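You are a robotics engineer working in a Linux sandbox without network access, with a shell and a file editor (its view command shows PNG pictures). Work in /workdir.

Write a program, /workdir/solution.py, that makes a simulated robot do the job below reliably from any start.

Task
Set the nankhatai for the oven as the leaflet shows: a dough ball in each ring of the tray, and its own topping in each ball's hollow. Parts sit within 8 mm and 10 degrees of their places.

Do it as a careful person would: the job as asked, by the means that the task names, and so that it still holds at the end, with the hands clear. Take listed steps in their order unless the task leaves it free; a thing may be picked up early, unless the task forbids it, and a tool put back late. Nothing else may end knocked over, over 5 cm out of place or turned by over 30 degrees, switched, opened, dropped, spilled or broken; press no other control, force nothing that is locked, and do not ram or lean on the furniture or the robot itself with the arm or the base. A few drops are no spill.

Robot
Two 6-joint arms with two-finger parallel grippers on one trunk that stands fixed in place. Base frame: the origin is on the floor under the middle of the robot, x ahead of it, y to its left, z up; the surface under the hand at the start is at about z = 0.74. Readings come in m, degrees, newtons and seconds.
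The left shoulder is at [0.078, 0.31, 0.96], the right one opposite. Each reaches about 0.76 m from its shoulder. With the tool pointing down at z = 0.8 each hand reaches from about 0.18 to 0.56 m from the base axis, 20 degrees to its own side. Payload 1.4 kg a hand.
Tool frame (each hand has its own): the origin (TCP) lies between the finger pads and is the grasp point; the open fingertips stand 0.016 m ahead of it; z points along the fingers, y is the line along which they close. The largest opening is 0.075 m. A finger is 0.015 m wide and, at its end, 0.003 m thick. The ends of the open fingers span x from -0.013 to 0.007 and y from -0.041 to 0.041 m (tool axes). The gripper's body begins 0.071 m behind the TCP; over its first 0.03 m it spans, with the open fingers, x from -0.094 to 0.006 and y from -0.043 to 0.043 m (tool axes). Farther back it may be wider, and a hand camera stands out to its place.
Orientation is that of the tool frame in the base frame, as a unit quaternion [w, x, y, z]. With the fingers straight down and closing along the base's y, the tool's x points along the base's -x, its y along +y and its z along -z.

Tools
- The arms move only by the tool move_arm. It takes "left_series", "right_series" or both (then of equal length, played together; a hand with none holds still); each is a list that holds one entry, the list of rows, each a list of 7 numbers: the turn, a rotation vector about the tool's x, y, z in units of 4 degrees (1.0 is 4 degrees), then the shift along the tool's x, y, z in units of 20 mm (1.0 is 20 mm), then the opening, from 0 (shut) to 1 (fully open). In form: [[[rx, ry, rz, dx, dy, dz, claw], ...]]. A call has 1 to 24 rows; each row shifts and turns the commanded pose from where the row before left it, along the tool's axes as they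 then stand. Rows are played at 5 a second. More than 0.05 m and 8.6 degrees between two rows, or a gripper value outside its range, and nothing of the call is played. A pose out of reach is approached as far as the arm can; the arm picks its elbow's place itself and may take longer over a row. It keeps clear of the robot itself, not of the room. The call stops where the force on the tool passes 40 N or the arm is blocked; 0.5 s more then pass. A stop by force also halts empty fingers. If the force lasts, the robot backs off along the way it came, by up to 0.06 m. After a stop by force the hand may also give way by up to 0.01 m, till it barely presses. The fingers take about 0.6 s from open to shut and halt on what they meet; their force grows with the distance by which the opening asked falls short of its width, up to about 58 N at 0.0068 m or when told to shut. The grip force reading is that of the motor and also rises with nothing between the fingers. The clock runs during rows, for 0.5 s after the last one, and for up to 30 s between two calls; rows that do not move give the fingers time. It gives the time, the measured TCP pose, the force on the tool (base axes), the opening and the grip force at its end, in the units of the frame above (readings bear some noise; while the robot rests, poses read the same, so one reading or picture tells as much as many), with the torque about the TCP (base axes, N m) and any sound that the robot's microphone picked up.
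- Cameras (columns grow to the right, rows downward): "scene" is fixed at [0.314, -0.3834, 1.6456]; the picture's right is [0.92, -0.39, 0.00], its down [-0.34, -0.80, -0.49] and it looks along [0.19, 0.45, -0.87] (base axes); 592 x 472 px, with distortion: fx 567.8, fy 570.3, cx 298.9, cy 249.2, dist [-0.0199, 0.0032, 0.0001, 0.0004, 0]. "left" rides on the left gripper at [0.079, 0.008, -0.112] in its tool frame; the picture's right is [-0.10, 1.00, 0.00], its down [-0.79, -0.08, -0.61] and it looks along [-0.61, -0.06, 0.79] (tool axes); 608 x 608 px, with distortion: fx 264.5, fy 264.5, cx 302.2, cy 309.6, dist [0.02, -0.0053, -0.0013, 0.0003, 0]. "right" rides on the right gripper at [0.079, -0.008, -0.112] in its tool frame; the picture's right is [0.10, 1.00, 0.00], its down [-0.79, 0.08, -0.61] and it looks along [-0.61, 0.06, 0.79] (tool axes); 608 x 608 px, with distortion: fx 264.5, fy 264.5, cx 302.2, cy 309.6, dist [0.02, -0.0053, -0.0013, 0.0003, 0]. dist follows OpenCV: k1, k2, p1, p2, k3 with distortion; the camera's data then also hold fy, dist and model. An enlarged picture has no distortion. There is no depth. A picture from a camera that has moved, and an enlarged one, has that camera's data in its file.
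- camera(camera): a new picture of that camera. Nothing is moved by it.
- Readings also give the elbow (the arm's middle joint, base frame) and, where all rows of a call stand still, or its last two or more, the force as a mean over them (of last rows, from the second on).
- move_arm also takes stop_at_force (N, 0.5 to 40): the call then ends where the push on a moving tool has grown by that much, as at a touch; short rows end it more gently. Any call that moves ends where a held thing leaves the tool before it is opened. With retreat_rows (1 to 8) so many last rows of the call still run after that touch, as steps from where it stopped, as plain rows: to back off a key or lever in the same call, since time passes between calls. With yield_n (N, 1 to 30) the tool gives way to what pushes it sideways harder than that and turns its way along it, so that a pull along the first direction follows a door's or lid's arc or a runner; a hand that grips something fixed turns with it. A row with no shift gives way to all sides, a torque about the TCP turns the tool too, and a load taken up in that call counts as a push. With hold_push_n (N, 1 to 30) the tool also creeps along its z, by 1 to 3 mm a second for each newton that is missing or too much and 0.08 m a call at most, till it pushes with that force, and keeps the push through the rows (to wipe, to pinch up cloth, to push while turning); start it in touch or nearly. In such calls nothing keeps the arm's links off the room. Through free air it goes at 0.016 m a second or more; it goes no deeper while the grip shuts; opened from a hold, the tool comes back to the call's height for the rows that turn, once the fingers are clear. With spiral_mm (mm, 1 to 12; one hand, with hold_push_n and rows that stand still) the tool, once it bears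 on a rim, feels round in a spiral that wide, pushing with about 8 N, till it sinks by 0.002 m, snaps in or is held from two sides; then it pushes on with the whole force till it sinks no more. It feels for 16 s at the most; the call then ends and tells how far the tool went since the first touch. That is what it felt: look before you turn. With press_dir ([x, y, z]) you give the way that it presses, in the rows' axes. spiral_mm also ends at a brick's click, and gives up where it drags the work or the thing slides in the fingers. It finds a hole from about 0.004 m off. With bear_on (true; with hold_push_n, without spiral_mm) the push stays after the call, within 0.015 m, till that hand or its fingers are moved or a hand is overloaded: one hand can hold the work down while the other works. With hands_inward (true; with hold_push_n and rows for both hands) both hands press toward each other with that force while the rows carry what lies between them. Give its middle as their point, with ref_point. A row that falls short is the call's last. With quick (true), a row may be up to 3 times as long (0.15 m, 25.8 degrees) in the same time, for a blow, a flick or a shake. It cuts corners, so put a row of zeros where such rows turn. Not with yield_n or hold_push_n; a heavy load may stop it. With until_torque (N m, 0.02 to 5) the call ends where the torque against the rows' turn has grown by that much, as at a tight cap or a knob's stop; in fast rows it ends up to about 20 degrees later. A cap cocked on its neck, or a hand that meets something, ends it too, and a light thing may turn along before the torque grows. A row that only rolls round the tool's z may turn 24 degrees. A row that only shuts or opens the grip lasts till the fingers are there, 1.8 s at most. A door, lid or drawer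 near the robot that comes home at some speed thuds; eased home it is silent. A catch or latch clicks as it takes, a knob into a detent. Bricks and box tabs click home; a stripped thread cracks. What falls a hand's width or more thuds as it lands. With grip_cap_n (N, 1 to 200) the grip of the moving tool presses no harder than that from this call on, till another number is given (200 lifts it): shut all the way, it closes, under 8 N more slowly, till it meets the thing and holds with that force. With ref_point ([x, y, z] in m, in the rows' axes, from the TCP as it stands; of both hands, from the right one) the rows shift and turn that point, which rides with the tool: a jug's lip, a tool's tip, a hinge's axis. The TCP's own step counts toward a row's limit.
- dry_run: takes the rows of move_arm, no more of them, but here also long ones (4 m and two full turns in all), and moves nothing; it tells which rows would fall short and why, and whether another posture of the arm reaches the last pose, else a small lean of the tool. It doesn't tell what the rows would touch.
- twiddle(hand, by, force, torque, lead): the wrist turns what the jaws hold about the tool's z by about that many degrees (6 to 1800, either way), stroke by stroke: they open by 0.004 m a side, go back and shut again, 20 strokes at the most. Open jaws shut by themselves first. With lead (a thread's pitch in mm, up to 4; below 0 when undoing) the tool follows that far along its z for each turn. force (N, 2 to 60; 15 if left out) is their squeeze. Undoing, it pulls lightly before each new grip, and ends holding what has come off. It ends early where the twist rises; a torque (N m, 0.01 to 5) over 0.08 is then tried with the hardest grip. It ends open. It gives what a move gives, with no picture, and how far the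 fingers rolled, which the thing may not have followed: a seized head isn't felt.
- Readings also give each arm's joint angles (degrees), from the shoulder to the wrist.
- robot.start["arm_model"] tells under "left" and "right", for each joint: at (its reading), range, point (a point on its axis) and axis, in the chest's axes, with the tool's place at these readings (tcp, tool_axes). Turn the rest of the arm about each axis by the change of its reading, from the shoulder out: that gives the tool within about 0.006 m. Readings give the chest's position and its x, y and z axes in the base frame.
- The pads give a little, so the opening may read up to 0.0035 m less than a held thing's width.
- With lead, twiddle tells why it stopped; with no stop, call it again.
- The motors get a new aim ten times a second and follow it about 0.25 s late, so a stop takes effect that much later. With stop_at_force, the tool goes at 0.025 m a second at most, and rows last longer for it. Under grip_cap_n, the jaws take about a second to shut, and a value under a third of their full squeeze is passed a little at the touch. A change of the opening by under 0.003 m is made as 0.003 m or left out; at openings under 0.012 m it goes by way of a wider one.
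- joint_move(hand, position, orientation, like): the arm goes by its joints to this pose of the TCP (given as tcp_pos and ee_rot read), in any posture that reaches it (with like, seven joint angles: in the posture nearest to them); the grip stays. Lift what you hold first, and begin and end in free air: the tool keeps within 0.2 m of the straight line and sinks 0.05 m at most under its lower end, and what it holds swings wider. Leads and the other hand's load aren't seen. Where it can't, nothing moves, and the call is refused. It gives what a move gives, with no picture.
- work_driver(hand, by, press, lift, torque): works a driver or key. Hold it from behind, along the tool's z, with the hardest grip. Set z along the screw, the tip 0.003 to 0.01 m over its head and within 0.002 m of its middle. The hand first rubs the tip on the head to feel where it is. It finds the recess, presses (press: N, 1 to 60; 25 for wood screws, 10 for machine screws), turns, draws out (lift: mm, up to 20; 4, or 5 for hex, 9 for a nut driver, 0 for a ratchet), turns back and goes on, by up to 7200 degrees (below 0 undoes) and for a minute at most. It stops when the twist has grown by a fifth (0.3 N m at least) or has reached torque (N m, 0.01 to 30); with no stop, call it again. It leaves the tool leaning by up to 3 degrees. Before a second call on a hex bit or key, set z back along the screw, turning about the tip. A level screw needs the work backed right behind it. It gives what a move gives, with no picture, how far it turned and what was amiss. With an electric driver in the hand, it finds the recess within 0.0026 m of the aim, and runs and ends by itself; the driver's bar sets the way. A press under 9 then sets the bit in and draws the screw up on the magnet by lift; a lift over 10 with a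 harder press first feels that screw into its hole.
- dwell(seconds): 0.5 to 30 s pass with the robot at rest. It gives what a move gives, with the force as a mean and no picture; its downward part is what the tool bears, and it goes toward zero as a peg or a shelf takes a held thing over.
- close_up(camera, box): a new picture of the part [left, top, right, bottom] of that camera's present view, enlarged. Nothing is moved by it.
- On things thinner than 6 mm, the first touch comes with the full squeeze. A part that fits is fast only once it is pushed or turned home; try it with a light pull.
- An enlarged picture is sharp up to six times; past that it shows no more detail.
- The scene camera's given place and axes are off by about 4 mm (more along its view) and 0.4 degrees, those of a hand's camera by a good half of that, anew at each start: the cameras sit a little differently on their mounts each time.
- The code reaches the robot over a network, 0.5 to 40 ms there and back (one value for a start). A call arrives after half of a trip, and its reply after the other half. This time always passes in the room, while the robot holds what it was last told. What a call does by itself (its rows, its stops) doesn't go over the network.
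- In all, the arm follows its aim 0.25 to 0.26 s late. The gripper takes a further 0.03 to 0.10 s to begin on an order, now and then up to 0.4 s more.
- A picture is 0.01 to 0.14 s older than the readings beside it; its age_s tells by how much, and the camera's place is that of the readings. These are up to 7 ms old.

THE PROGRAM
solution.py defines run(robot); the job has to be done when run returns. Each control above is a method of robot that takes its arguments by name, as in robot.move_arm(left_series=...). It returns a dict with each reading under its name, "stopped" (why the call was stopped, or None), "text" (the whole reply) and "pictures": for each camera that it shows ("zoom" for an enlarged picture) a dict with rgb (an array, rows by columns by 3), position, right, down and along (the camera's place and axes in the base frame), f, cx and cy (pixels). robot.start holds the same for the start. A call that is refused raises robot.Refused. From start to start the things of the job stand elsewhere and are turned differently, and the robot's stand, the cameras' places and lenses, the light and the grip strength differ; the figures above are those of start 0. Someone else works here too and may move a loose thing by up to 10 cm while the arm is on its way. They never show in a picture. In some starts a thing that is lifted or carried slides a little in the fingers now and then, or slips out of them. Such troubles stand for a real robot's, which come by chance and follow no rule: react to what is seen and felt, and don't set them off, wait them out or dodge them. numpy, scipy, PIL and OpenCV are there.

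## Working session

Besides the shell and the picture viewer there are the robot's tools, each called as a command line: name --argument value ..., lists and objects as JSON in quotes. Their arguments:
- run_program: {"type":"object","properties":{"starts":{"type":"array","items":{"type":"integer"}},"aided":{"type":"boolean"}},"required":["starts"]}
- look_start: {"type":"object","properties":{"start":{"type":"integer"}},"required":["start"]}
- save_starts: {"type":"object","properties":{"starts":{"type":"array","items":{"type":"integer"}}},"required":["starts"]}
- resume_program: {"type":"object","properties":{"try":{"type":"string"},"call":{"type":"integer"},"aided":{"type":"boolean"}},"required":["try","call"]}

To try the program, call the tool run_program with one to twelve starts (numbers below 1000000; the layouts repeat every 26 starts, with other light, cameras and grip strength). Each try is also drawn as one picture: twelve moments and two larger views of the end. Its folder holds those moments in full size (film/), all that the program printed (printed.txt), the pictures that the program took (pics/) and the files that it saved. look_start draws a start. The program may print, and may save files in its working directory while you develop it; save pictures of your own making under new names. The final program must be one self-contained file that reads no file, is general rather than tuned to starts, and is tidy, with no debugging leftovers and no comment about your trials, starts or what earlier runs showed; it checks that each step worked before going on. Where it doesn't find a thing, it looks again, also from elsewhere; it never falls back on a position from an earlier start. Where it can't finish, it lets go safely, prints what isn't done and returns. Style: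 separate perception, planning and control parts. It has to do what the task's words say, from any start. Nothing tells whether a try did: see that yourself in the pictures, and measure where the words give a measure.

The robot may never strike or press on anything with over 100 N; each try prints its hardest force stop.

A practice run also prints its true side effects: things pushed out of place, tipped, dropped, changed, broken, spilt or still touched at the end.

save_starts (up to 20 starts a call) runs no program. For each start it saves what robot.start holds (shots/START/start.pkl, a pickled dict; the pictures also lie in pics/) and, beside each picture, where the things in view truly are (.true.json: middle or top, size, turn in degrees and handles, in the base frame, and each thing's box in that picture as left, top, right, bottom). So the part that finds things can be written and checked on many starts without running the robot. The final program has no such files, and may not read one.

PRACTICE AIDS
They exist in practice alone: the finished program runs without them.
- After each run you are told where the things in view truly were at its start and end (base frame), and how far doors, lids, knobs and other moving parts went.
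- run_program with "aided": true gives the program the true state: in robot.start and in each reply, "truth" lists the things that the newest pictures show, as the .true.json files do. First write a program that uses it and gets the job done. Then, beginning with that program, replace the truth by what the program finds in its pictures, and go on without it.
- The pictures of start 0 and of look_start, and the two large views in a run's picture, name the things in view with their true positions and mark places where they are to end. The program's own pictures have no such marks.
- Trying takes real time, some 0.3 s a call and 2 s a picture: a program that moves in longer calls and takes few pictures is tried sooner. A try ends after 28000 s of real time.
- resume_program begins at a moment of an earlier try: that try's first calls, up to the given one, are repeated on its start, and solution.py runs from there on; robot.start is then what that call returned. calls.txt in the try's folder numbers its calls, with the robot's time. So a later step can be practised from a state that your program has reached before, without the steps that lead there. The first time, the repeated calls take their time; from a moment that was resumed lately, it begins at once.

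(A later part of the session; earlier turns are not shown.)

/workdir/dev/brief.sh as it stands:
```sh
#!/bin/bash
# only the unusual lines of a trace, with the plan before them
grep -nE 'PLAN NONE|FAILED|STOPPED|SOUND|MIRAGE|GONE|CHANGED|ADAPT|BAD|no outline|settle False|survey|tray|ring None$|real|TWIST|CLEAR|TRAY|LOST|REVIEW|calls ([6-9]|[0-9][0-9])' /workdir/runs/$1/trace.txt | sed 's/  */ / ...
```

```bash
cd /workdir; for s in 162; do dev/brief.sh 036_start$s 150 | grep -v "no outline" | head -150; done; grep -c SOUND runs/036*/trace.txt; grep -c "hold LOST" runs/036*/trace.txt
```

```text
1:[3 6s] tray [ 542.5 116.8 744.0] t0 yaw-90
4:[49 106s] tray [ 542.5 116.8 744.0] t0 yaw-90
5:[74 150s] survey False [[192.0, 192.0], [229.0, 229.0]] rose(536,448)0.93 rose(611,413)0.93 rose(522,517)0.92 coco(624,475)0.92 coco(432,327)0.92 ca
66:[214 432s] hold [ 0.0 0.0 0.0] [ 0.0 0.0 0.0] BAD w38.1/1.4N t5 
105:[298 585s] hold [ 0.0 0.0 0.0] [ 0.0 0.0 0.0] BAD,BAD w38.1/1.2N t14 
130:[355 698s] TRAY MOVED [ 3.6 2.6] -0.06708701930978753
135:[368 721s] tray [ 542.4 116.4 744.0] t0 yaw-90
167:[446 877s] TRANSFER FAILED
235:[622 1228s] remeasure cherry CHANGED BAD 
236:[623 1230s] TRANSFER FAILED
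263:[696 1374s] settle True calls 6 miss [-0.8 -0.5 -1.7] rot [-0.2 0.4 -0.1] elbow 78 F [-2.7, 1.5, 0.6]
279:[724 1415s] hold LOST [ 0.0 0.0 0.0] [ 0.0 0.0 0.0] w18.4/0.1N t55 
281:[726 1417s] hold LOST [ 0.0 0.0 0.0] [ 0.0 0.0 0.0] w18.4/0.1N t55 
283:[729 1422s] TRANSFER FAILED
301:[770 1495s] hold [ 1.1 3.6 -5.2] [ 8.7 0.4 1.8] BAD,ok w10.5/1.8N t20 
305:[783 1520s] inspect pistachio [ 475.2 204.3 763.8] t76 yaw-84 13 PLACE off [ 2.8 1.8 0.8] turn 76.7 ring None
307:[783 1520s] TWIST 84 ('left', 'y30 p1 r0', 'y90 p1 r0', 'risk 0.06')
308:[786 1531s] remeasure cocoa CHANGED BAD 
309:[787 1533s] TRANSFER FAILED
311:[799 1552s] inspect pistachio [ 476.7 203.6 763.8] t76 yaw-84 9,20 PLACE off [ 4.2 1.6 0.8] turn 76.4 ring None
324:[831 1616s] TWIST 84 ('left', 'y-15 p2 r-0', 'y45 p2 r-0', 'risk 0.06')
334:[851 1656s] inspect pistachio [ 471.1 207.8 763.6] t98 yaw-9 26 PLACE off [ 0.4 4.7 0.6] turn 121.7 ring None
345:[862 1679s] TRANSFER FAILED
346:[867 1688s] inspect pistachio [ 470.0 207.9 763.6] t99 yaw-24 25 PLACE off [-0.7 4.8 0.6] turn 115.1 ring None
348:[867 1688s] TWIST 24 ('left', 'y-81 p1 r0', 'y-57 p1 r0', 'risk 0.06')
356:[886 1726s] inspect pistachio [ 466.2 210.9 763.6] t99 yaw3 25 PLACE off [-3.3 8.1 0.6] turn 128.4 ring None
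367:[896 1746s] TRANSFER FAILED
368:[921 1784s] survey False [[193.0, 191.0], [229.0, 229.0]] card(610,202)0.91 card(610,118)0.91 card(610,32)0.91 rose(541,201)0.92 rose(541,116)0.93
369:[927 1813s] inspect pistachio [ 468.0 207.1 763.5] t98 yaw24 23 PLACE off [-1.5 4.3 0.5] turn 139.6 ring None
371:[927 1813s] TWIST -24 ('left', 'y97 p-0 r-0', 'y73 p-0 r-0', 'risk 0.06')
378:[940 1840s] inspect cocoa [ 466.8 204.8 752.5] t0 yaw-24 17 PLACE off [-7.9 2.9 0.0] turn 0.0 ring None
379:[945 1849s] inspect pistachio [ 465.0 212.8 763.5] t98 yaw-0 24 PLACE off [-1.7 7.9 0.5] turn 125.7 ring None
382:[948 1863s] remeasure pistachio CHANGED ok 
383:[949 1864s] TRANSFER FAILED
384:[954 1872s] inspect pistachio [ 466.6 214.4 763.6] t98 yaw-0 19 PLACE off [-0.2 9.5 0.6] turn 126.8 ring None
387:[957 1884s] remeasure pistachio CHANGED ok 
388:[958 1885s] TRANSFER FAILED
389:[963 1891s] inspect pistachio [ 466.3 210.4 763.6] t96 yaw-0 16 PLACE off [-0.4 5.5 0.6] turn 125.2 ring None
400:[974 1912s] TRANSFER FAILED
402:[1001 1962s] survey False [[192.0, 192.0], [229.0, 229.0]] card(610,202)0.91 card(610,118)0.91 card(610,32)0.91 rose(541,201)0.92 rose(541,116)0.9
403:[1007 1993s] inspect pistachio [ 468.4 213.8 764.0] t130 yaw47 12 PLACE off [ 1.6 8.9 1.0] turn 150.5 ring None
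405:[1007 1993s] TWIST -47 ('left', 'y-39 p0 r-0', 'y-86 p0 r-0', 'risk 0.06')
410:[1014 2008s] hold [-0.5 0.2 -2.3] [ 1.4 1.1 0.1] BAD,ok w38.1/0.9N t2 
415:[1024 2024s] inspect cocoa [ 464.2 202.8 752.5] t0 yaw-73 25 PLACE off [-10.4 0.8 0.0] turn 0.0 ring None
416:[1029 2033s] inspect pistachio [ 461.6 199.8 763.6] t99 yaw-29 16 PLACE off [-2.6 -3.0 0.6] turn 112.7 ring None
418:[1029 2033s] TWIST 29 ('left', 'y47 p1 r0', 'y76 p1 r0', 'risk 0.06')
427:[1043 2062s] inspect cocoa [ 461.4 204.2 752.5] t0 yaw-44 15 PLACE off [-13.2 2.3 0.0] turn 0.0 ring None
429:[1048 2072s] REVIEW
431:[1053 2079s] remeasure almond CHANGED ok 
444:[1082 2113s] remeasure pistachio CHANGED ok 
455:[1103 2146s] hold [ 0.0 0.0 0.0] [ 0.0 0.0 0.0] BAD,BAD w38.1/0.7N t0 
463:[1126 2187s] inspect pistachio [ 476.1 204.5 763.5] t98 yaw88 5,25 PLACE off [ 3.5 0.2 0.5] turn 178.6 ring None
465:[1126 2187s] TWIST -88 ('left', 'y74 p-0 r0', 'y14 p-0 r0', 'risk 0.06')
475:[1147 2230s] inspect pistachio [ 475.6 201.1 763.8] t76 yaw38 18 PLACE off [ 3.6 -4.1 0.8] turn 141.1 ring None
477:[1147 2230s] TWIST -38 ('left', 'y-87 p-4 r0', 'y-125 p-4 r0', 'risk 0.07')
487:[1167 2269s] inspect pistachio [ 467.2 195.9 763.8] t78 yaw-0 25 PLACE off [-1.6 -7.2 0.8] turn 115.2 ring None
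498:[1178 2291s] TRANSFER FAILED
499:[1183 2298s] inspect pistachio [ 467.3 195.5 763.8] t76 yaw-0 26 PLACE off [-1.6 -7.6 0.8] turn 113.5 ring None
525:[1231 2384s] inspect pistachio [ 461.8 204.9 763.6] t99 yaw-67 14 PLACE off [-7.1 1.8 0.6] turn 100.3 ring None
527:[1231 2384s] TWIST 67 ('left', 'y-79 p3 r-0', 'y-19 p3 r-0', 'risk 0.06')
536:[1246 2417s] inspect cocoa [ 467.3 204.0 752.5] t0 yaw124 17 PLACE off [-7.3 2.0 0.0] turn 0.0 ring None
537:[1251 2426s] inspect pistachio [ 462.9 196.6 763.6] t98 yaw-10 21 PLACE off [-4.4 -7.4 0.6] turn 118.6 ring None
548:[1261 2448s] TRANSFER FAILED
549:[1266 2455s] inspect pistachio [ 463.2 199.7 763.6] t98 yaw-30 17 PLACE off [-4.1 -4.3 0.6] turn 110.0 ring None
551:[1266 2455s] TWIST 30 ('left', 'y57 p-2 r-0', 'y86 p-2 r-0', 'risk 0.06')
556:[1271 2470s] hold [ 0.0 0.0 0.0] [ 0.0 0.0 0.0] BAD,BAD w37.8/0.8N t0 
560:[1280 2486s] inspect cocoa [ 465.1 204.9 752.5] t0 yaw154 19 PLACE off [-9.5 3.0 0.0] turn 0.0 ring None
561:[1285 2494s] inspect pistachio [ 465.3 197.4 763.6] t98 yaw-0 28 PLACE off [ 0.1 -7.5 0.6] turn 123.2 ring None
572:[1298 2521s] TRANSFER FAILED
574:[1325 2568s] survey False [[192.0, 192.0], [230.0, 228.0]] card(610,202)0.91 card(610,118)0.91 card(610,32)0.91 rose(541,201)0.92 rose(541,116)0.9
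575:[1331 2600s] inspect pistachio [ 465.2 196.1 763.6] t97 yaw-20 16 PLACE off [ 0.1 -8.9 0.6] turn 112.3 ring None
577:[1331 2600s] TWIST 20 ('left', 'y49 p-3 r-0', 'y69 p-3 r-0', 'risk 0.06')
582:[1338 2615s] hold [ 0.0 0.0 0.0] [ 0.0 0.0 0.0] BAD,BAD w37.8/1.4N t0 
586:[1347 2631s] inspect cocoa [ 464.1 205.3 752.5] t0 yaw176 11 PLACE off [-10.5 3.4 0.0] turn 0.0 ring None
587:[1352 2640s] inspect pistachio [ 466.9 197.8 763.5] t98 yaw1 16 PLACE off [ 2.8 -7.5 0.5] turn 123.7 ring None
598:[1367 2671s] TRANSFER FAILED
599:[1372 2678s] inspect pistachio [ 460.7 206.9 763.9] t43 yaw-42 15 PLACE off [-3.4 1.6 0.9] turn 64.3 ring None
607:[1380 2696s] hold [ 2.7 -3.2 -7.7] [-14.1 -15.0 -1.3] BAD,ok w10.5/2.0N t46 
623:[1420 2756s] inspect pistachio [ 463.6 205.8 763.0] t0 yaw-91 19 PLACE off [-0.5 0.5 -0.0] turn 0.8 ring None
629:[1427 2772s] hold [ 0.1 -0.2 -1.6] [ 6.9 -0.0 0.2] BAD,ok w10.8/3.2N t7 
634:[1443 2794s] inspect pistachio [ 462.2 202.7 763.0] t0 yaw-90 18 PLACE off [-1.9 -2.6 -0.0] turn 0.1 ring None
643:[1466 2833s] inspect pistachio [ 462.8 205.9 763.0] t0 yaw-90 23 PLACE off [-1.3 0.6 -0.0] turn 0.1 ring None
652:[1486 2865s] inspect pistachio [ 461.8 205.1 763.0] t0 yaw-90 23 PLACE off [-2.3 -0.2 -0.0] turn 0.0 ring None
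658:[1496 2879s] hold [ 1.5 -1.4 -8.7] [-6.3 -0.0 -0.4] BAD,ok w10.3/0.0N t6 
661:[1504 2893s] inspect pistachio [ 463.2 205.7 763.0] t0 yaw-94 23 PLACE off [-0.9 0.4 -0.0] turn 3.6 ring None
667:[1509 2902s] hold [ 0.0 0.0 0.0] [ 0.0 0.0 0.0] BAD,BAD w10.3/4.6N t0 
669:[1514 2906s] hold [ 0.0 0.0 0.0] [ 0.0 0.0 0.0] BAD,BAD w10.3/4.7N t0 
672:[1523 2920s] inspect pistachio [ 461.1 203.6 763.0] t0 yaw-91 30 PLACE off [-3.0 -1.7 -0.0] turn 0.6 ring None
674:[1525 2926s] remeasure pistachio CHANGED ok 
675:[1526 2927s] TRANSFER FAILED
676:[1531 2934s] inspect pistachio [ 461.7 202.8 763.0] t0 yaw-91 15 PLACE off [-2.5 -2.5 -0.0] turn 1.0 ring None
681:[1538 2947s] hold [ 0.0 0.0 0.0] [ 0.0 0.0 0.0] BAD,BAD w10.3/3.2N t0 
682:[1542 2950s] hold [ 0.0 0.0 0.0] [ 0.0 0.0 0.0] BAD,BAD w10.3/2.7N t0 
685:[1550 2965s] inspect pistachio [ 462.1 206.7 763.0] t0 yaw-89 19 PLACE off [-2.1 1.4 -0.0] turn 1.1 ring None
687:[1553 2973s] remeasure pistachio CHANGED ok 
688:[1554 2974s] TRANSFER FAILED
689:[1559 2984s] inspect pistachio [ 462.6 206.0 763.0] t0 yaw-89 22 PLACE off [-1.5 0.7 -0.0] turn 1.1 ring None
698:[1579 3016s] inspect pistachio [ 463.7 205.0 763.0] t0 yaw-90 16 PLACE off [-0.4 -0.3 -0.0] turn 0.3 ring None
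707:[1599 3048s] inspect pistachio [ 462.7 203.2 763.0] t0 yaw-90 16 PLACE off [-1.4 -2.1 -0.0] turn 0.3 ring None
712:[1605 3058s] hold [ 0.0 0.0 0.0] [ 0.0 0.0 0.0] BAD,BAD w10.5/3.5N t0 
716:[1617 3076s] inspect pistachio [ 461.8 206.6 763.0] t0 yaw-91 17 PLACE off [-2.4 1.3 -0.0] turn 1.1 ring None
718:[1642 3121s] survey False [[192.0, 192.0], [230.0, 229.0]] card(610,202)0.91 card(610,118)0.91 card(610,32)0.91 rose(541,201)0.92 rose(541,116)0.9
720:[1704 3237s] survey True [[193.0, 192.0], [230.0, 229.0]] card(610,202)0.91 card(610,118)0.91 card(610,32)0.91 rose(541,201)0.92 rose(541,116)0.93
721:[1704 3237s] REVIEW
745:[1750 3325s] hold [ 0.0 0.0 0.0] [ 0.0 0.0 0.0] BAD,BAD w38.1/0.4N t0 
752:[1769 3358s] inspect pistachio [ 474.2 202.6 763.0] t0 yaw123 18 PLACE off [ 1.9 1.7 -0.0] turn 146.8 ring None
758:[1780 3377s] hold LOST [ 0.0 0.0 0.0] [ 0.0 0.0 0.0] BAD,BAD w9.5/0.0N t1 
759:[1782 3380s] hold LOST [ 0.0 0.0 0.0] [ 0.0 0.0 0.0] BAD,BAD w9.5/0.1N t1 
761:[1786 3389s] TRANSFER FAILED
762:[1791 3397s] inspect pistachio [ 474.4 201.6 763.0] t0 yaw121 26 PLACE off [ 2.2 0.6 -0.0] turn 148.7 ring None
770:[1799 3410s] hold [ 0.0 0.0 0.0] [ 0.0 0.0 0.0] BAD,BAD w8.9/0.6N t0 
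772:[1805 3421s] hold LOST [ 0.0 0.0 0.0] [ 0.0 0.0 0.0] BAD,BAD w8.6/0.1N t0 
773:[1807 3423s] hold LOST [ 0.0 0.0 0.0] [ 0.0 0.0 0.0] BAD,BAD w8.6/0.0N t0 
775:[1811 3433s] TRANSFER FAILED
777:[1838 3484s] survey False [[192.0, 193.0], [232.0, 229.0]] card(610,202)0.91 card(610,118)0.91 card(610,32)0.91 rose(541,201)0.92 rose(541,116)0.9
779:[1844 3514s] inspect pistachio [ 475.9 201.6 763.0] t0 yaw123 19 PLACE off [ 3.7 0.7 -0.0] turn 147.0 ring None
799:[1880 3581s] hold [ 0.0 0.0 0.0] [ 0.0 0.0 0.0] BAD,BAD w10.5/2.8N t0 
804:[1897 3614s] REVIEW
824:[1935 3659s] real 4178s cpu 825s
runs/036_start162/trace.txt:0
runs/036_start163/trace.txt:0
runs/036_start164/trace.txt:0
runs/036_start165/trace.txt:0
runs/036_start166/trace.txt:0
runs/036_start167/trace.txt:0
runs/036_start168/trace.txt:0
runs/036_start169/trace.txt:0
runs/036_start170/trace.txt:0
runs/036_start171/trace.txt:0
runs/036_start172/trace.txt:0
runs/036_start173/trace.txt:0
runs/036_start162/trace.txt:6
runs/036_start163/trace.txt:14
runs/036_start164/trace.txt:0
runs/036_start165/trace.txt:0
runs/036_start166/trace.txt:0
runs/036_start167/trace.txt:0
runs/036_start168/trace.txt:0
runs/036_start169/trace.txt:2
runs/036_start170/trace.txt:2
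runs/036_start171/trace.txt:0
runs/036_start172/trace.txt:2
runs/036_start173/trace.txt:2
```

```bash
cd /workdir; sed -n '284,404p' runs/036_start162/trace.txt | sed 's/  */ /g' | cut -c1-175
```

```text
[736 1435s] inspect pistachio [ 507.9 -299.2 745.5] t98 yaw128 5,22 
[736 1435s] PLAN pistachio right w20.2 gap4.5 y38 p44 r-4 r0.91 -> ring None [ 300.0 30.0 745.8] t22 yaw34 y-56 p-31 r1 drop 2.7 risk 2.68 2.1s
[736 1435s] FREEING None
[738 1440s] remeasure pistachio [ 0.0 -0.1 -0.3] ok 
[741 1446s] settle True calls 3 miss [ 0.4 -0.1 0.1] rot [ 0.2 -0.1 0.1] elbow 119 F [-2.1, 0.8, 1.9]
[742 1447s] opening 18.9 -> 19.4 calls 1 1.1s grip 2.2
[743 1447s] hold [-0.2 0.4 0.4] [-2.2 -2.4 1.2] ok w19.4/2.2N t98 
[747 1453s] hold [ 0.1 -0.2 -0.1] [ 0.2 0.1 -0.3] ok w19.4/1.5N t52 
[750 1458s] hold [-0.0 -0.0 -0.0] [-0.0 -0.1 -0.3] ok w19.4/2.7N t24 
[751 1462s] settle True calls 1 miss [ 0.2 -0.6 1.0] rot [ 0.2 0.4 -0.2] elbow 108 F [-2.0, -1.0, 1.9]
[752 1462s] opening 27.2 -> 27.5 calls 1 0.7s grip 0.0
[758 1471s] inspect pistachio [ 300.5 28.0 745.0] t0 yaw30 16 
[758 1471s] PLAN pistachio left w11.4 gap9.0 y30 p-8 r-0 r0.10 -> ring 6 [ 472.4 202.5 763.0] t0 yaw-90 y-90 p-8 r-0 drop 1.7 risk 0.14 1.4s
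[761 1483s] remeasure pistachio [ 0.8 -1.3 0.5] ok 
[764 1489s] settle True calls 3 miss [-0.9 0.7 -0.3] rot [ 0.4 -0.5 -0.4] elbow 104 F [-2.6, 2.2, 0.5]
[765 1490s] opening 10.2 -> 10.5 calls 1 0.9s grip 2.4
[766 1490s] hold [-0.2 -0.4 -0.2] [-1.9 -1.3 -0.6] ok w10.5/2.4N t2 
[770 1495s] hold [ 1.1 3.6 -5.2] [ 8.7 0.4 1.8] BAD,ok w10.5/1.8N t20 
[774 1506s] hold [-0.1 0.1 0.0] [-0.0 -0.0 -0.1] ok w10.5/2.6N t0 
[776 1510s] settle True calls 2 miss [-0.1 -0.3 0.4] rot [-0.0 0.2 -0.2] elbow 78 F [-3.7, 1.7, 0.4]
[777 1511s] opening 18.5 -> 18.6 calls 1 0.9s grip 0.1
[783 1520s] inspect pistachio [ 475.2 204.3 763.8] t76 yaw-84 13 PLACE off [ 2.8 1.8 0.8] turn 76.7 ring None
[783 1520s] PLAN pistachio left w20.2 gap3.0 y6 p-10 r3 r1.49 -> ring 7 [ 474.0 117.5 763.0] t11 yaw-90 y-0 p55 r-1 drop 5.2 risk 2.47 3.2s
[783 1520s] TWIST 84 ('left', 'y30 p1 r0', 'y90 p1 r0', 'risk 0.06')
[786 1531s] remeasure cocoa CHANGED BAD 
[787 1533s] TRANSFER FAILED
[792 1539s] inspect cocoa [ 472.6 202.0 752.5] t0 yaw-30 25 PLACE off [-2.0 0.0 0.0] turn 0.0 ring 6
[799 1552s] inspect pistachio [ 476.7 203.6 763.8] t76 yaw-84 9,20 PLACE off [ 4.2 1.6 0.8] turn 76.4 ring None
[805 1568s] inspect pistachio [ 564.7 -217.7 753.0] t0 yaw-87 28 
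[805 1568s] PLAN pistachio right w11.4 gap9.0 y93 p34 r-1 r0.33 -> ring 7 [ 474.0 117.5 763.0] t2 yaw-90 y90 p36 r-2 drop 1.1 risk 0.53 0.8s
[807 1574s] remeasure pistachio [ 0.4 0.0 -0.4] ok 
[809 1578s] settle True calls 2 miss [ 0.2 -0.4 0.9] rot [-0.1 -0.1 -0.1] elbow 52 F [-5.7, 0.7, 1.4]
[810 1579s] opening 10.2 -> 10.5 calls 1 0.9s grip 2.6
[811 1579s] hold [-0.2 0.2 0.3] [ 0.1 -1.6 0.3] ok w10.5/2.6N t2 
[815 1585s] hold [-0.0 0.0 -0.0] [-0.0 -0.1 -0.1] ok w10.5/2.9N t18 
[818 1589s] hold [-0.0 0.0 0.1] [ 0.1 -0.1 -0.1] ok w10.5/3.0N t2 
[823 1599s] settle True calls 5 miss [ 0.5 0.3 0.7] rot [ 0.2 -0.1 0.0] elbow 49 F [-4.4, -2.7, 1.2]
[824 1600s] opening 18.5 -> 18.6 calls 1 0.9s grip 0.0
[831 1616s] inspect pistachio [ 475.1 115.5 763.0] t0 yaw-91 12 PLACE off [ 1.2 -2.0 -0.0] turn 0.9 ring 7
[831 1616s] PLAN pistachio left w20.2 gap4.5 y6 p-7 r2 r1.30 -> ring None [ 360.0 300.0 745.9] t24 yaw-9 y81 p45 r-4 drop 1.7 risk 3.10 2.6s
[831 1616s] TWIST 84 ('left', 'y-15 p2 r-0', 'y45 p2 r-0', 'risk 0.06')
[833 1624s] remeasure cocoa [ 0.3 -0.5 0.1] ok 
[834 1627s] settle True calls 1 miss [-0.5 0.2 1.1] rot [ 0.1 0.3 -0.1] elbow 73 F [-3.6, 1.2, 0.3]
[835 1628s] slip stop
[835 1628s] opening 38.1 -> 38.1 calls 1 1.1s grip 1.0
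[836 1628s] hold [ 0.1 -0.1 0.0] [-0.3 0.2 0.3] ok w38.1/1.0N t0 
[838 1636s] settle True calls 2 miss [-0.4 -0.6 1.0] rot [-0.0 -0.0 -0.3] elbow 80 F [-4.5, 0.9, -0.1]
[839 1637s] opening 48.4 -> 48.3 calls 1 0.7s grip 0.1
[842 1642s] anchor [ 0.1 0.1 -0.1 0.0 0.0 0.1] [ 0.2 -0.0 -0.6] droop [-0.1 0.1 0.0 0.0 0.0 -0.1]
[846 1647s] inspect cocoa [ 470.7 203.2 752.5] t0 yaw39 37 PLACE off [-3.9 1.2 0.0] turn 0.0 ring 6
[851 1656s] inspect pistachio [ 471.1 207.8 763.6] t98 yaw-9 26 PLACE off [ 0.4 4.7 0.6] turn 121.7 ring None
[851 1656s] PLAN pistachio left w20.2 gap4.5 y80 p-44 r1 r1.96 -> ring 6 [ 470.7 203.2 763.0] t1 yaw-90 y-1 p55 r-0 drop 7.5 risk 2.84 2.3s
[851 1656s] FREEING ('left', 'w17.5', 'y-60 p-8 r0', 'r0.86', '[ 360.0 210.0 745.6] t98 yaw-34', 'risk 1.09')
[853 1668s] remeasure pistachio [ 0.4 1.7 0.6] ok 
[855 1672s] settle True calls 2 miss [ 0.1 -0.4 0.5] rot [-0.3 0.0 0.2] elbow 66 F [-3.8, 1.2, 0.6]
[856 1673s] opening 16.4 -> 16.2 calls 1 0.9s grip 0.0
[857 1674s] opening 23.5 -> 23.2 calls 1 1.0s grip 0.1
[858 1675s] opening 15.4 -> 15.1 calls 1 0.9s grip 0.0
[859 1676s] opening 23.5 -> 23.2 calls 1 0.7s grip 0.1
[860 1677s] opening 14.4 -> 14.3 calls 1 0.9s grip 0.0
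[861 1678s] opening 23.5 -> 23.2 calls 1 0.9s grip 0.2
[862 1679s] TRANSFER FAILED
[867 1688s] inspect pistachio [ 470.0 207.9 763.6] t99 yaw-24 25 PLACE off [-0.7 4.8 0.6] turn 115.1 ring None
[867 1688s] PLAN pistachio left w20.2 gap4.5 y66 p-37 r2 r1.10 -> ring None [ 540.0 450.0 753.7] t16 yaw-111 y-21 p47 r3 drop 5.4 risk 3.18 2.2s
[867 1688s] TWIST 24 ('left', 'y-81 p1 r0', 'y-57 p1 r0', 'risk 0.06')
[870 1698s] remeasure cocoa [ 1.5 -1.0 0.5] ok 
[871 1701s] settle True calls 1 miss [-0.8 1.2 0.6] rot [ 0.4 0.1 0.2] elbow 83 F [-3.1, 0.6, 0.7]
[872 1702s] opening 38.1 -> 38.1 calls 1 1.0s grip 1.5
[873 1702s] hold [-0.2 0.0 -0.1] [-0.2 0.4 0.1] ok w38.1/1.5N t0 
[874 1706s] settle True calls 1 miss [ 0.6 0.3 1.1] rot [-0.2 -0.3 -0.0] elbow 79 F [-4.3, -0.1, -1.2]
[875 1707s] opening 48.4 -> 48.1 calls 1 0.9s grip 0.0
[881 1716s] inspect cocoa [ 469.5 202.8 752.5] t0 yaw-0 17 PLACE off [-5.1 0.9 0.0] turn 0.0 ring 6
[886 1726s] inspect pistachio [ 466.2 210.9 763.6] t99 yaw3 25 PLACE off [-3.3 8.1 0.6] turn 128.4 ring None
[886 1726s] PLAN pistachio left w20.2 gap3.0 y93 p-36 r3 r1.94 -> ring 6 [ 469.5 202.8 763.0] t9 yaw-90 y-0 p54 r3 drop 7.5 risk 3.11 1.8s
[886 1726s] FREEING ('left', 'w18.2', 'y60 p-3 r0', 'r0.83', '[ 360.0 210.0 745.6] t99 yaw28', 'risk 1.05')
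[888 1736s] remeasure pistachio [ 1.7 -2.4 0.9] ok 
[889 1738s] settle True calls 1 miss [-0.7 -0.0 -0.4] rot [ 0.2 0.2 -0.1] elbow 81 F [-3.9, 0.4, 0.2]
[890 1739s] opening 17.0 -> 17.0 calls 1 0.9s grip 0.0
[891 1740s] opening 36.2 -> 35.9 calls 1 0.9s grip 0.1
[892 1741s] opening 16.0 -> 15.9 calls 1 1.4s grip 0.0
[893 1742s] opening 36.2 -> 35.9 calls 1 0.9s grip 0.0
[894 1743s] opening 15.0 -> 15.1 calls 1 0.9s grip 0.0
[895 1744s] opening 36.2 -> 35.9 calls 1 0.9s grip 0.1
[896 1746s] TRANSFER FAILED
[921 1784s] survey False [[193.0, 191.0], [229.0, 229.0]] card(610,202)0.91 card(610,118)0.91 card(610,32)0.91 rose(541,201)0.92 rose(541,116)0.93 rose(542,33)0.93 coco(474,11
[927 1813s] inspect pistachio [ 468.0 207.1 763.5] t98 yaw24 23 PLACE off [-1.5 4.3 0.5] turn 139.6 ring None
[927 1813s] PLAN pistachio left w20.2 gap9.0 y114 p-42 r-0 r1.67 -> ring 6 [ 469.5 202.8 763.0] t8 yaw-90 y-2 p47 r2 drop 7.4 risk 2.74 2.0s
[927 1813s] TWIST -24 ('left', 'y97 p-0 r-0', 'y73 p-0 r-0', 'risk 0.06')
[929 1820s] remeasure cocoa [ 2.1 -0.0 -0.2] ok 
[930 1823s] settle True calls 1 miss [ 0.0 0.5 -0.3] rot [ 0.3 0.4 0.1] elbow 92 F [-4.2, 0.1, 0.9]
[931 1824s] opening 38.1 -> 38.1 calls 1 1.0s grip 0.1
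[932 1824s] hold [ 0.2 0.1 0.0] [ 0.0 0.1 0.2] ok w38.1/0.1N t0 
[933 1828s] settle True calls 1 miss [-0.3 0.7 0.2] rot [ 0.1 -0.0 0.2] elbow 87 F [-4.0, 0.5, 0.4]
[934 1829s] opening 48.4 -> 48.1 calls 1 0.7s grip 0.0
[940 1840s] inspect cocoa [ 466.8 204.8 752.5] t0 yaw-24 17 PLACE off [-7.9 2.9 0.0] turn 0.0 ring None
[945 1849s] inspect pistachio [ 465.0 212.8 763.5] t98 yaw-0 24 PLACE off [-1.7 7.9 0.5] turn 125.7 ring None
[945 1849s] PLAN pistachio left w20.2 gap4.5 y-91 p49 r-2 r1.20 -> ring None [ 330.0 450.0 745.9] t22 yaw49 y-42 p-27 r4 drop 2.8 risk 2.98 2.3s
[945 1849s] FREEING ('left', 'w18.0', 'y-125 p2 r-0', 'r0.84', '[ 360.0 210.0 745.5] t98 yaw25', 'risk 1.06')
[948 1863s] remeasure pistachio CHANGED ok 
[949 1864s] TRANSFER FAILED
[954 1872s] inspect pistachio [ 466.6 214.4 763.6] t98 yaw-0 19 PLACE off [-0.2 9.5 0.6] turn 126.8 ring None
[954 1872s] PLAN pistachio left w20.2 gap3.0 y90 p-43 r3 r1.79 -> ring 6 [ 466.8 204.8 763.0] t5 yaw-90 y0 p50 r-1 drop 7.5 risk 2.73 1.4s
[954 1872s] FREEING ('left', 'w18.5', 'y60 p-1 r0', 'r0.90', '[ 360.0 210.0 745.6] t98 yaw25', 'risk 1.12')
[957 1884s] remeasure pistachio CHANGED ok 
[958 1885s] TRANSFER FAILED
[963 1891s] inspect pistachio [ 466.3 210.4 763.6] t96 yaw-0 16 PLACE off [-0.4 5.5 0.6] turn 125.2 ring None
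[963 1891s] PLAN pistachio left w20.2 gap9.0 y-89 p48 r-1 r1.32 -> ring None [ 360.0 300.0 745.7] t19 yaw-0 y-92 p-29 r1 drop 2.2 risk 3.04 2.1s
[963 1891s] FREEING ('left', 'w18.0', 'y55 p-1 r0', 'r0.90', '[ 360.0 210.0 745.6] t96 yaw25', 'risk 1.12')
[965 1901s] remeasure pistachio [ 1.4 0.2 1.3] ok 
[967 1905s] settle True calls 2 miss [-0.5 -0.0 -0.1] rot [ 0.2 -0.1 0.0] elbow 82 F [-4.1, 0.0, 0.2]
[968 1906s] opening 16.9 -> 16.5 calls 1 1.0s grip 0.0
[969 1906s] opening 30.0 -> 30.5 calls 1 0.9s grip 0.1
[970 1907s] opening 15.9 -> 15.7 calls 1 0.9s grip 0.0
[971 1908s] opening 30.0 -> 29.7 calls 1 0.9s grip 0.1
[972 1909s] opening 14.9 -> 14.6 calls 1 1.0s grip 0.0
[973 1910s] opening 30.0 -> 29.7 calls 1 0.9s grip 0.1
[974 1912s] TRANSFER FAILED
[1001 1962s] observe: gone [] new ['almo(644,247,748)0.70', 'almo(625,-301,753)0.52']
[1001 1962s] survey False [[192.0, 192.0], [229.0, 229.0]] card(610,202)0.91 card(610,118)0.91 card(610,32)0.91 rose(541,201)0.92 rose(541,116)0.93 rose(542,33)0.93 coco(474,1
[1007 1993s] inspect pistachio [ 468.4 213.8 764.0] t130 yaw47 12 PLACE off [ 1.6 8.9 1.0] turn 150.5 ring None
[1007 1993s] PLAN pistachio left w20.2 gap6.0 y-43 p48 r14 r1.08 -> ring None [ 360.0 510.0 746.1] t55 yaw38 y-52 p-28 r-9 drop 4.1 risk 4.58 2.5s
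```

```bash
cd /workdir; dev/brief.sh 036_start165 150 | grep -v "no outline" | head -110
```

```text
1:[3 5s] tray [ 521.0 129.0 744.0] t0 yaw-91
4:[51 116s] tray [ 521.0 128.9 744.0] t0 yaw-91
5:[76 163s] survey False [[192.0, 192.0], [209.0, 236.0]] rose(603,423)0.93 rose(544,495)0.93 rose(428,366)0.93 card(528,424)0.92 coco(425,431)0.92 ca
14:[93 214s] hold [ 0.0 0.0 0.0] [ 0.0 0.0 0.0] BAD,BAD w38.2/1.1N t28 
27:[123 270s] hold [ 0.0 0.0 0.0] [ 0.0 0.0 0.0] BAD w38.2/0.8N t26 
38:[149 322s] hold [ 1.8 -0.6 -2.1] [ 0.3 -2.1 -0.2] BAD,ok w38.2/0.8N t20 
88:[270 556s] hold [ 0.0 0.0 0.0] [ 0.0 0.0 0.0] BAD,BAD w38.2/1.1N t0 
112:[323 654s] hold [ 0.0 0.0 0.0] [ 0.0 0.0 0.0] BAD,BAD w38.2/1.1N t0 
114:[328 660s] hold [ 0.0 0.0 0.0] [ 0.0 0.0 0.0] BAD w38.2/0.7N t9 
148:[417 834s] settle True calls 6 miss [-0.8 -1.0 -0.6] rot [-0.3 -0.2 -0.3] elbow 56 F [-3.0, -2.3, 0.9]
167:[466 923s] hold [ 0.0 0.0 0.0] [ 0.0 0.0 0.0] BAD w13.3/2.8N t21 
172:[480 944s] inspect almond [ 582.1 128.2 762.5] t0 yaw-89 21 PLACE off [-5.8 0.3 0.0] turn 1.9 ring None
174:[480 944s] TWIST 88 ('left', 'y-51 p34 r-0', 'y9 p34 r-0', 'risk 0.22')
183:[499 985s] inspect cardamom [ 587.9 128.6 745.8] t20 yaw47 26 PLACE off [-1.2 1.3 -6.7] turn 20.4 ring None
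184:[504 995s] inspect almond [ 586.9 125.7 760.2] t0 yaw-30 30 PLACE off [-2.0 -4.6 4.7] turn 61.5 ring None
186:[504 995s] TWIST -61 None
189:[512 1015s] settle True calls 6 miss [-0.2 0.3 1.0] rot [-0.1 -0.2 0.2] elbow 36 F [-2.4, 1.1, 1.1]
195:[518 1019s] hold [ 0.0 0.0 0.0] [ 0.0 0.0 0.0] BAD,BAD w20.6/1.1N t0 
196:[522 1025s] hold [ 0.0 0.0 0.0] [ 0.0 0.0 0.0] BAD,BAD w20.4/1.7N t6 
199:[533 1046s] inspect almond [ 590.3 131.3 762.7] t17 yaw-69 16 PLACE off [ 1.4 1.0 7.3] turn 27.7 ring None
208:[558 1086s] inspect almond [ 588.5 133.2 761.1] t0 yaw-100 21 PLACE off [-0.4 2.9 5.7] turn 8.9 ring None
210:[558 1086s] TWIST 9 None
219:[569 1104s] TRANSFER FAILED
220:[574 1114s] inspect almond [ 582.7 135.0 761.5] t0 yaw-103 27 PLACE off [-6.1 4.7 6.1] turn 11.6 ring None
222:[574 1114s] TWIST -78 None
224:[577 1130s] remeasure almond CHANGED ok 
225:[578 1132s] TRANSFER FAILED
226:[605 1178s] survey False [[192.0, 192.0], [229.0, 229.0]] pist(418,-152)0.93 pist(563,-248)0.93 pist(567,-107)0.92 cher(566,-28)0.88 cher(523,-157
227:[612 1213s] inspect almond [ 582.5 135.3 761.7] t0 yaw-103 26 PLACE off [-6.4 5.1 6.3] turn 11.6 ring None
229:[612 1213s] TWIST -78 None
239:[627 1245s] TRANSFER FAILED
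241:[630 1248s] inspect almond [ 582.5 135.3 761.7] GONE 
242:[635 1257s] inspect almond [ 580.9 120.8 763.7] t0 yaw-117 21 PLACE off [-8.0 -9.5 8.3] turn 26.0 ring None
244:[635 1257s] TWIST -64 None
245:[637 1264s] remeasure almond CHANGED ok 
246:[638 1266s] TRANSFER FAILED
247:[643 1278s] inspect almond [ 581.8 119.3 763.7] t0 yaw-117 29 PLACE off [ -7.1 -10.9 8.3] turn 26.1 ring None
249:[643 1278s] TWIST -64 None
250:[645 1283s] remeasure almond CHANGED ok 
251:[646 1284s] TRANSFER FAILED
253:[672 1330s] survey False [[192.0, 192.0], [230.0, 230.0]] pist(418,-152)0.93 pist(563,-248)0.93 pist(567,-107)0.92 cher(566,-28)0.88 cher(523,-157
254:[679 1364s] inspect almond [ 582.2 122.2 763.7] t0 yaw-117 20 PLACE off [-6.7 -8.1 8.3] turn 26.2 ring None
256:[679 1364s] TWIST -64 None
265:[689 1380s] TRANSFER FAILED
267:[692 1385s] inspect almond [ 582.2 122.2 763.7] GONE 
268:[704 1410s] inspect almond [ 420.4 263.2 748.0] MIRAGE BAD4,BAD5,BAD3 
270:[729 1460s] survey False [[192.0, 192.0], [229.0, 230.0]] pist(418,-152)0.93 pist(563,-248)0.93 pist(567,-107)0.92 cher(566,-28)0.88 cher(523,-157
271:[745 1509s] inspect almond [ 625.6 256.1 748.0] MIRAGE BAD4,BAD4 
272:[759 1527s] inspect almond [ 617.8 1.9 748.0] MIRAGE BAD5 
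274:[815 1610s] survey True [[193.0, 191.0], [229.0, 228.0]] pist(418,-152)0.93 pist(563,-248)0.93 pist(567,-107)0.92 cher(566,-28)0.88 cher(523,-157)
275:[829 1668s] inspect almond [ 622.7 257.7 748.0] MIRAGE BAD13,BAD4,BAD12,BAD8 
277:[832 1672s] inspect almond [ 412.3 268.9 757.0] GONE 
280:[846 1696s] inspect almond [617.9 -1.9 748.0] MIRAGE BAD1,BAD9 
281:[851 1703s] inspect almond [ 591.4 118.9 763.1] t0 yaw-132 26 PLACE off [ 2.6 -11.4 7.7] turn 41.1 ring None
283:[851 1703s] TWIST -49 None
285:[862 1728s] settle False calls 8 miss [ 0.1 0.3 2.4] rot [ 0.2 -0.2 -0.1] elbow 31 F [-0.8, 1.4, 1.8]
286:[863 1730s] TRANSFER FAILED
288:[869 1739s] inspect almond [ 592.1 122.4 763.1] t0 yaw-132 25 PLACE off [ 3.2 -7.9 7.7] turn 40.5 ring None
298:[879 1753s] TRANSFER FAILED
299:[905 1800s] survey False [[192.0, 192.0], [230.0, 228.0]] pist(418,-152)0.93 pist(563,-248)0.93 pist(567,-107)0.92 cher(566,-28)0.88 cher(523,-157
300:[912 1832s] inspect almond [ 596.1 118.0 762.3] t0 yaw-112 29 PLACE off [ 7.2 -12.2 6.9] turn 20.7 ring None
302:[912 1832s] TWIST -69 None
311:[926 1856s] TRANSFER FAILED
314:[929 1859s] inspect almond [ 596.1 118.0 762.3] GONE 
326:[957 1916s] inspect cherry [ 481.8 -210.6 758.6] GONE 
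353:[1027 2058s] remeasure cherry CHANGED ok 
354:[1028 2059s] TRANSFER FAILED
402:[1147 2301s] hold [ 0.0 0.0 0.0] [ 0.0 0.0 0.0] BAD,BAD w10.6/2.3N t0 
403:[1151 2306s] hold [ 0.0 0.0 0.0] [ 0.0 0.0 0.0] BAD,BAD w10.6/2.7N t10 
426:[1218 2434s] hold [ 0.6 1.0 -2.0] [ 1.7 -0.2 0.2] BAD,ok w10.6/2.9N t4 
434:[1232 2462s] hold [ 0.0 0.0 0.0] [ 0.0 0.0 0.0] BAD,BAD w10.6/2.4N t0 
436:[1239 2472s] hold [ 0.0 0.0 0.0] [ 0.0 0.0 0.0] BAD,BAD w10.6/2.3N t0 
440:[1248 2487s] REVIEW
462:[1291 2541s] hold [ 0.0 0.0 0.0] [ 0.0 0.0 0.0] BAD,BAD w38.7/1.0N t0 
463:[1295 2544s] hold [ 0.0 0.0 0.0] [ 0.0 0.0 0.0] BAD,BAD w38.7/0.9N t1 
468:[1310 2573s] inspect almond [ 591.4 126.8 762.5] t0 yaw-111 19 PLACE off [ 2.7 -1.4 -0.0] turn 19.6 ring None
470:[1310 2573s] TWIST 20 ('left', 'y-20 p27 r0', 'y-0 p27 r0', 'risk 0.20')
474:[1317 2586s] hold [ 0.0 0.0 0.0] [ 0.0 0.0 0.0] BAD,BAD w37.9/0.5N t0 
479:[1330 2617s] REVIEW
498:[1367 2659s] real 3306s cpu 594s
```

```bash
cd /workdir; cat dev/fails.py; python dev/fails.py 036 | cut -c1-200 | tail -70
```

```text
import sys, re, glob, collections
# classify failed transfers of runs
cnt = collections.Counter()
for d in sorted(sum((glob.glob(f'/workdir/runs/{r}_start*') for r in sys.argv[1].split(',')), [])):
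    L = open(d + '/trace.txt').read().split('\n')
    last = 0
    for i, l in enumerate(L):
        if ' PLAN ' in l or 'TWIST' in l: last = i
        if 'TRANSFER FAILED' in l:
            blk = L[last:i]; t = '\n'.join(blk)
            kind = re.search(r'remeasure (\w+)', t); kind = kind.group(1) if kind else '?'
            why = 'changed' if 'CHANGED' in t else 'lost' if 'LOST' in t else 'settle-take' if 'settle False' in t and 'opening' not in t else 'pinch' if 'hold' not in t and 'opening' in t else 'setdown' if 'settle False' in t else 'adapt' if 'ADAPT' in t else 'other'
            cnt[why, kind] += 1
            if len(sys.argv) > 2 and why in sys.argv[2].split(','):
                print(d[-11:], why, kind); print('\n'.join('   ' + re.sub(' +', ' ', b)[:170] for b in blk + L[i + 1:i + 3]))
for k, v in sorted(cnt.items()): print(k, v)
('changed', 'almond') 5
('changed', 'cherry') 9
('changed', 'cocoa') 1
('changed', 'pistachio') 4
('lost', 'almond') 2
('lost', 'pistachio') 12
('pinch', 'almond') 8
('pinch', 'cherry') 3
('pinch', 'pistachio') 7
('settle-take', 'almond') 1
```

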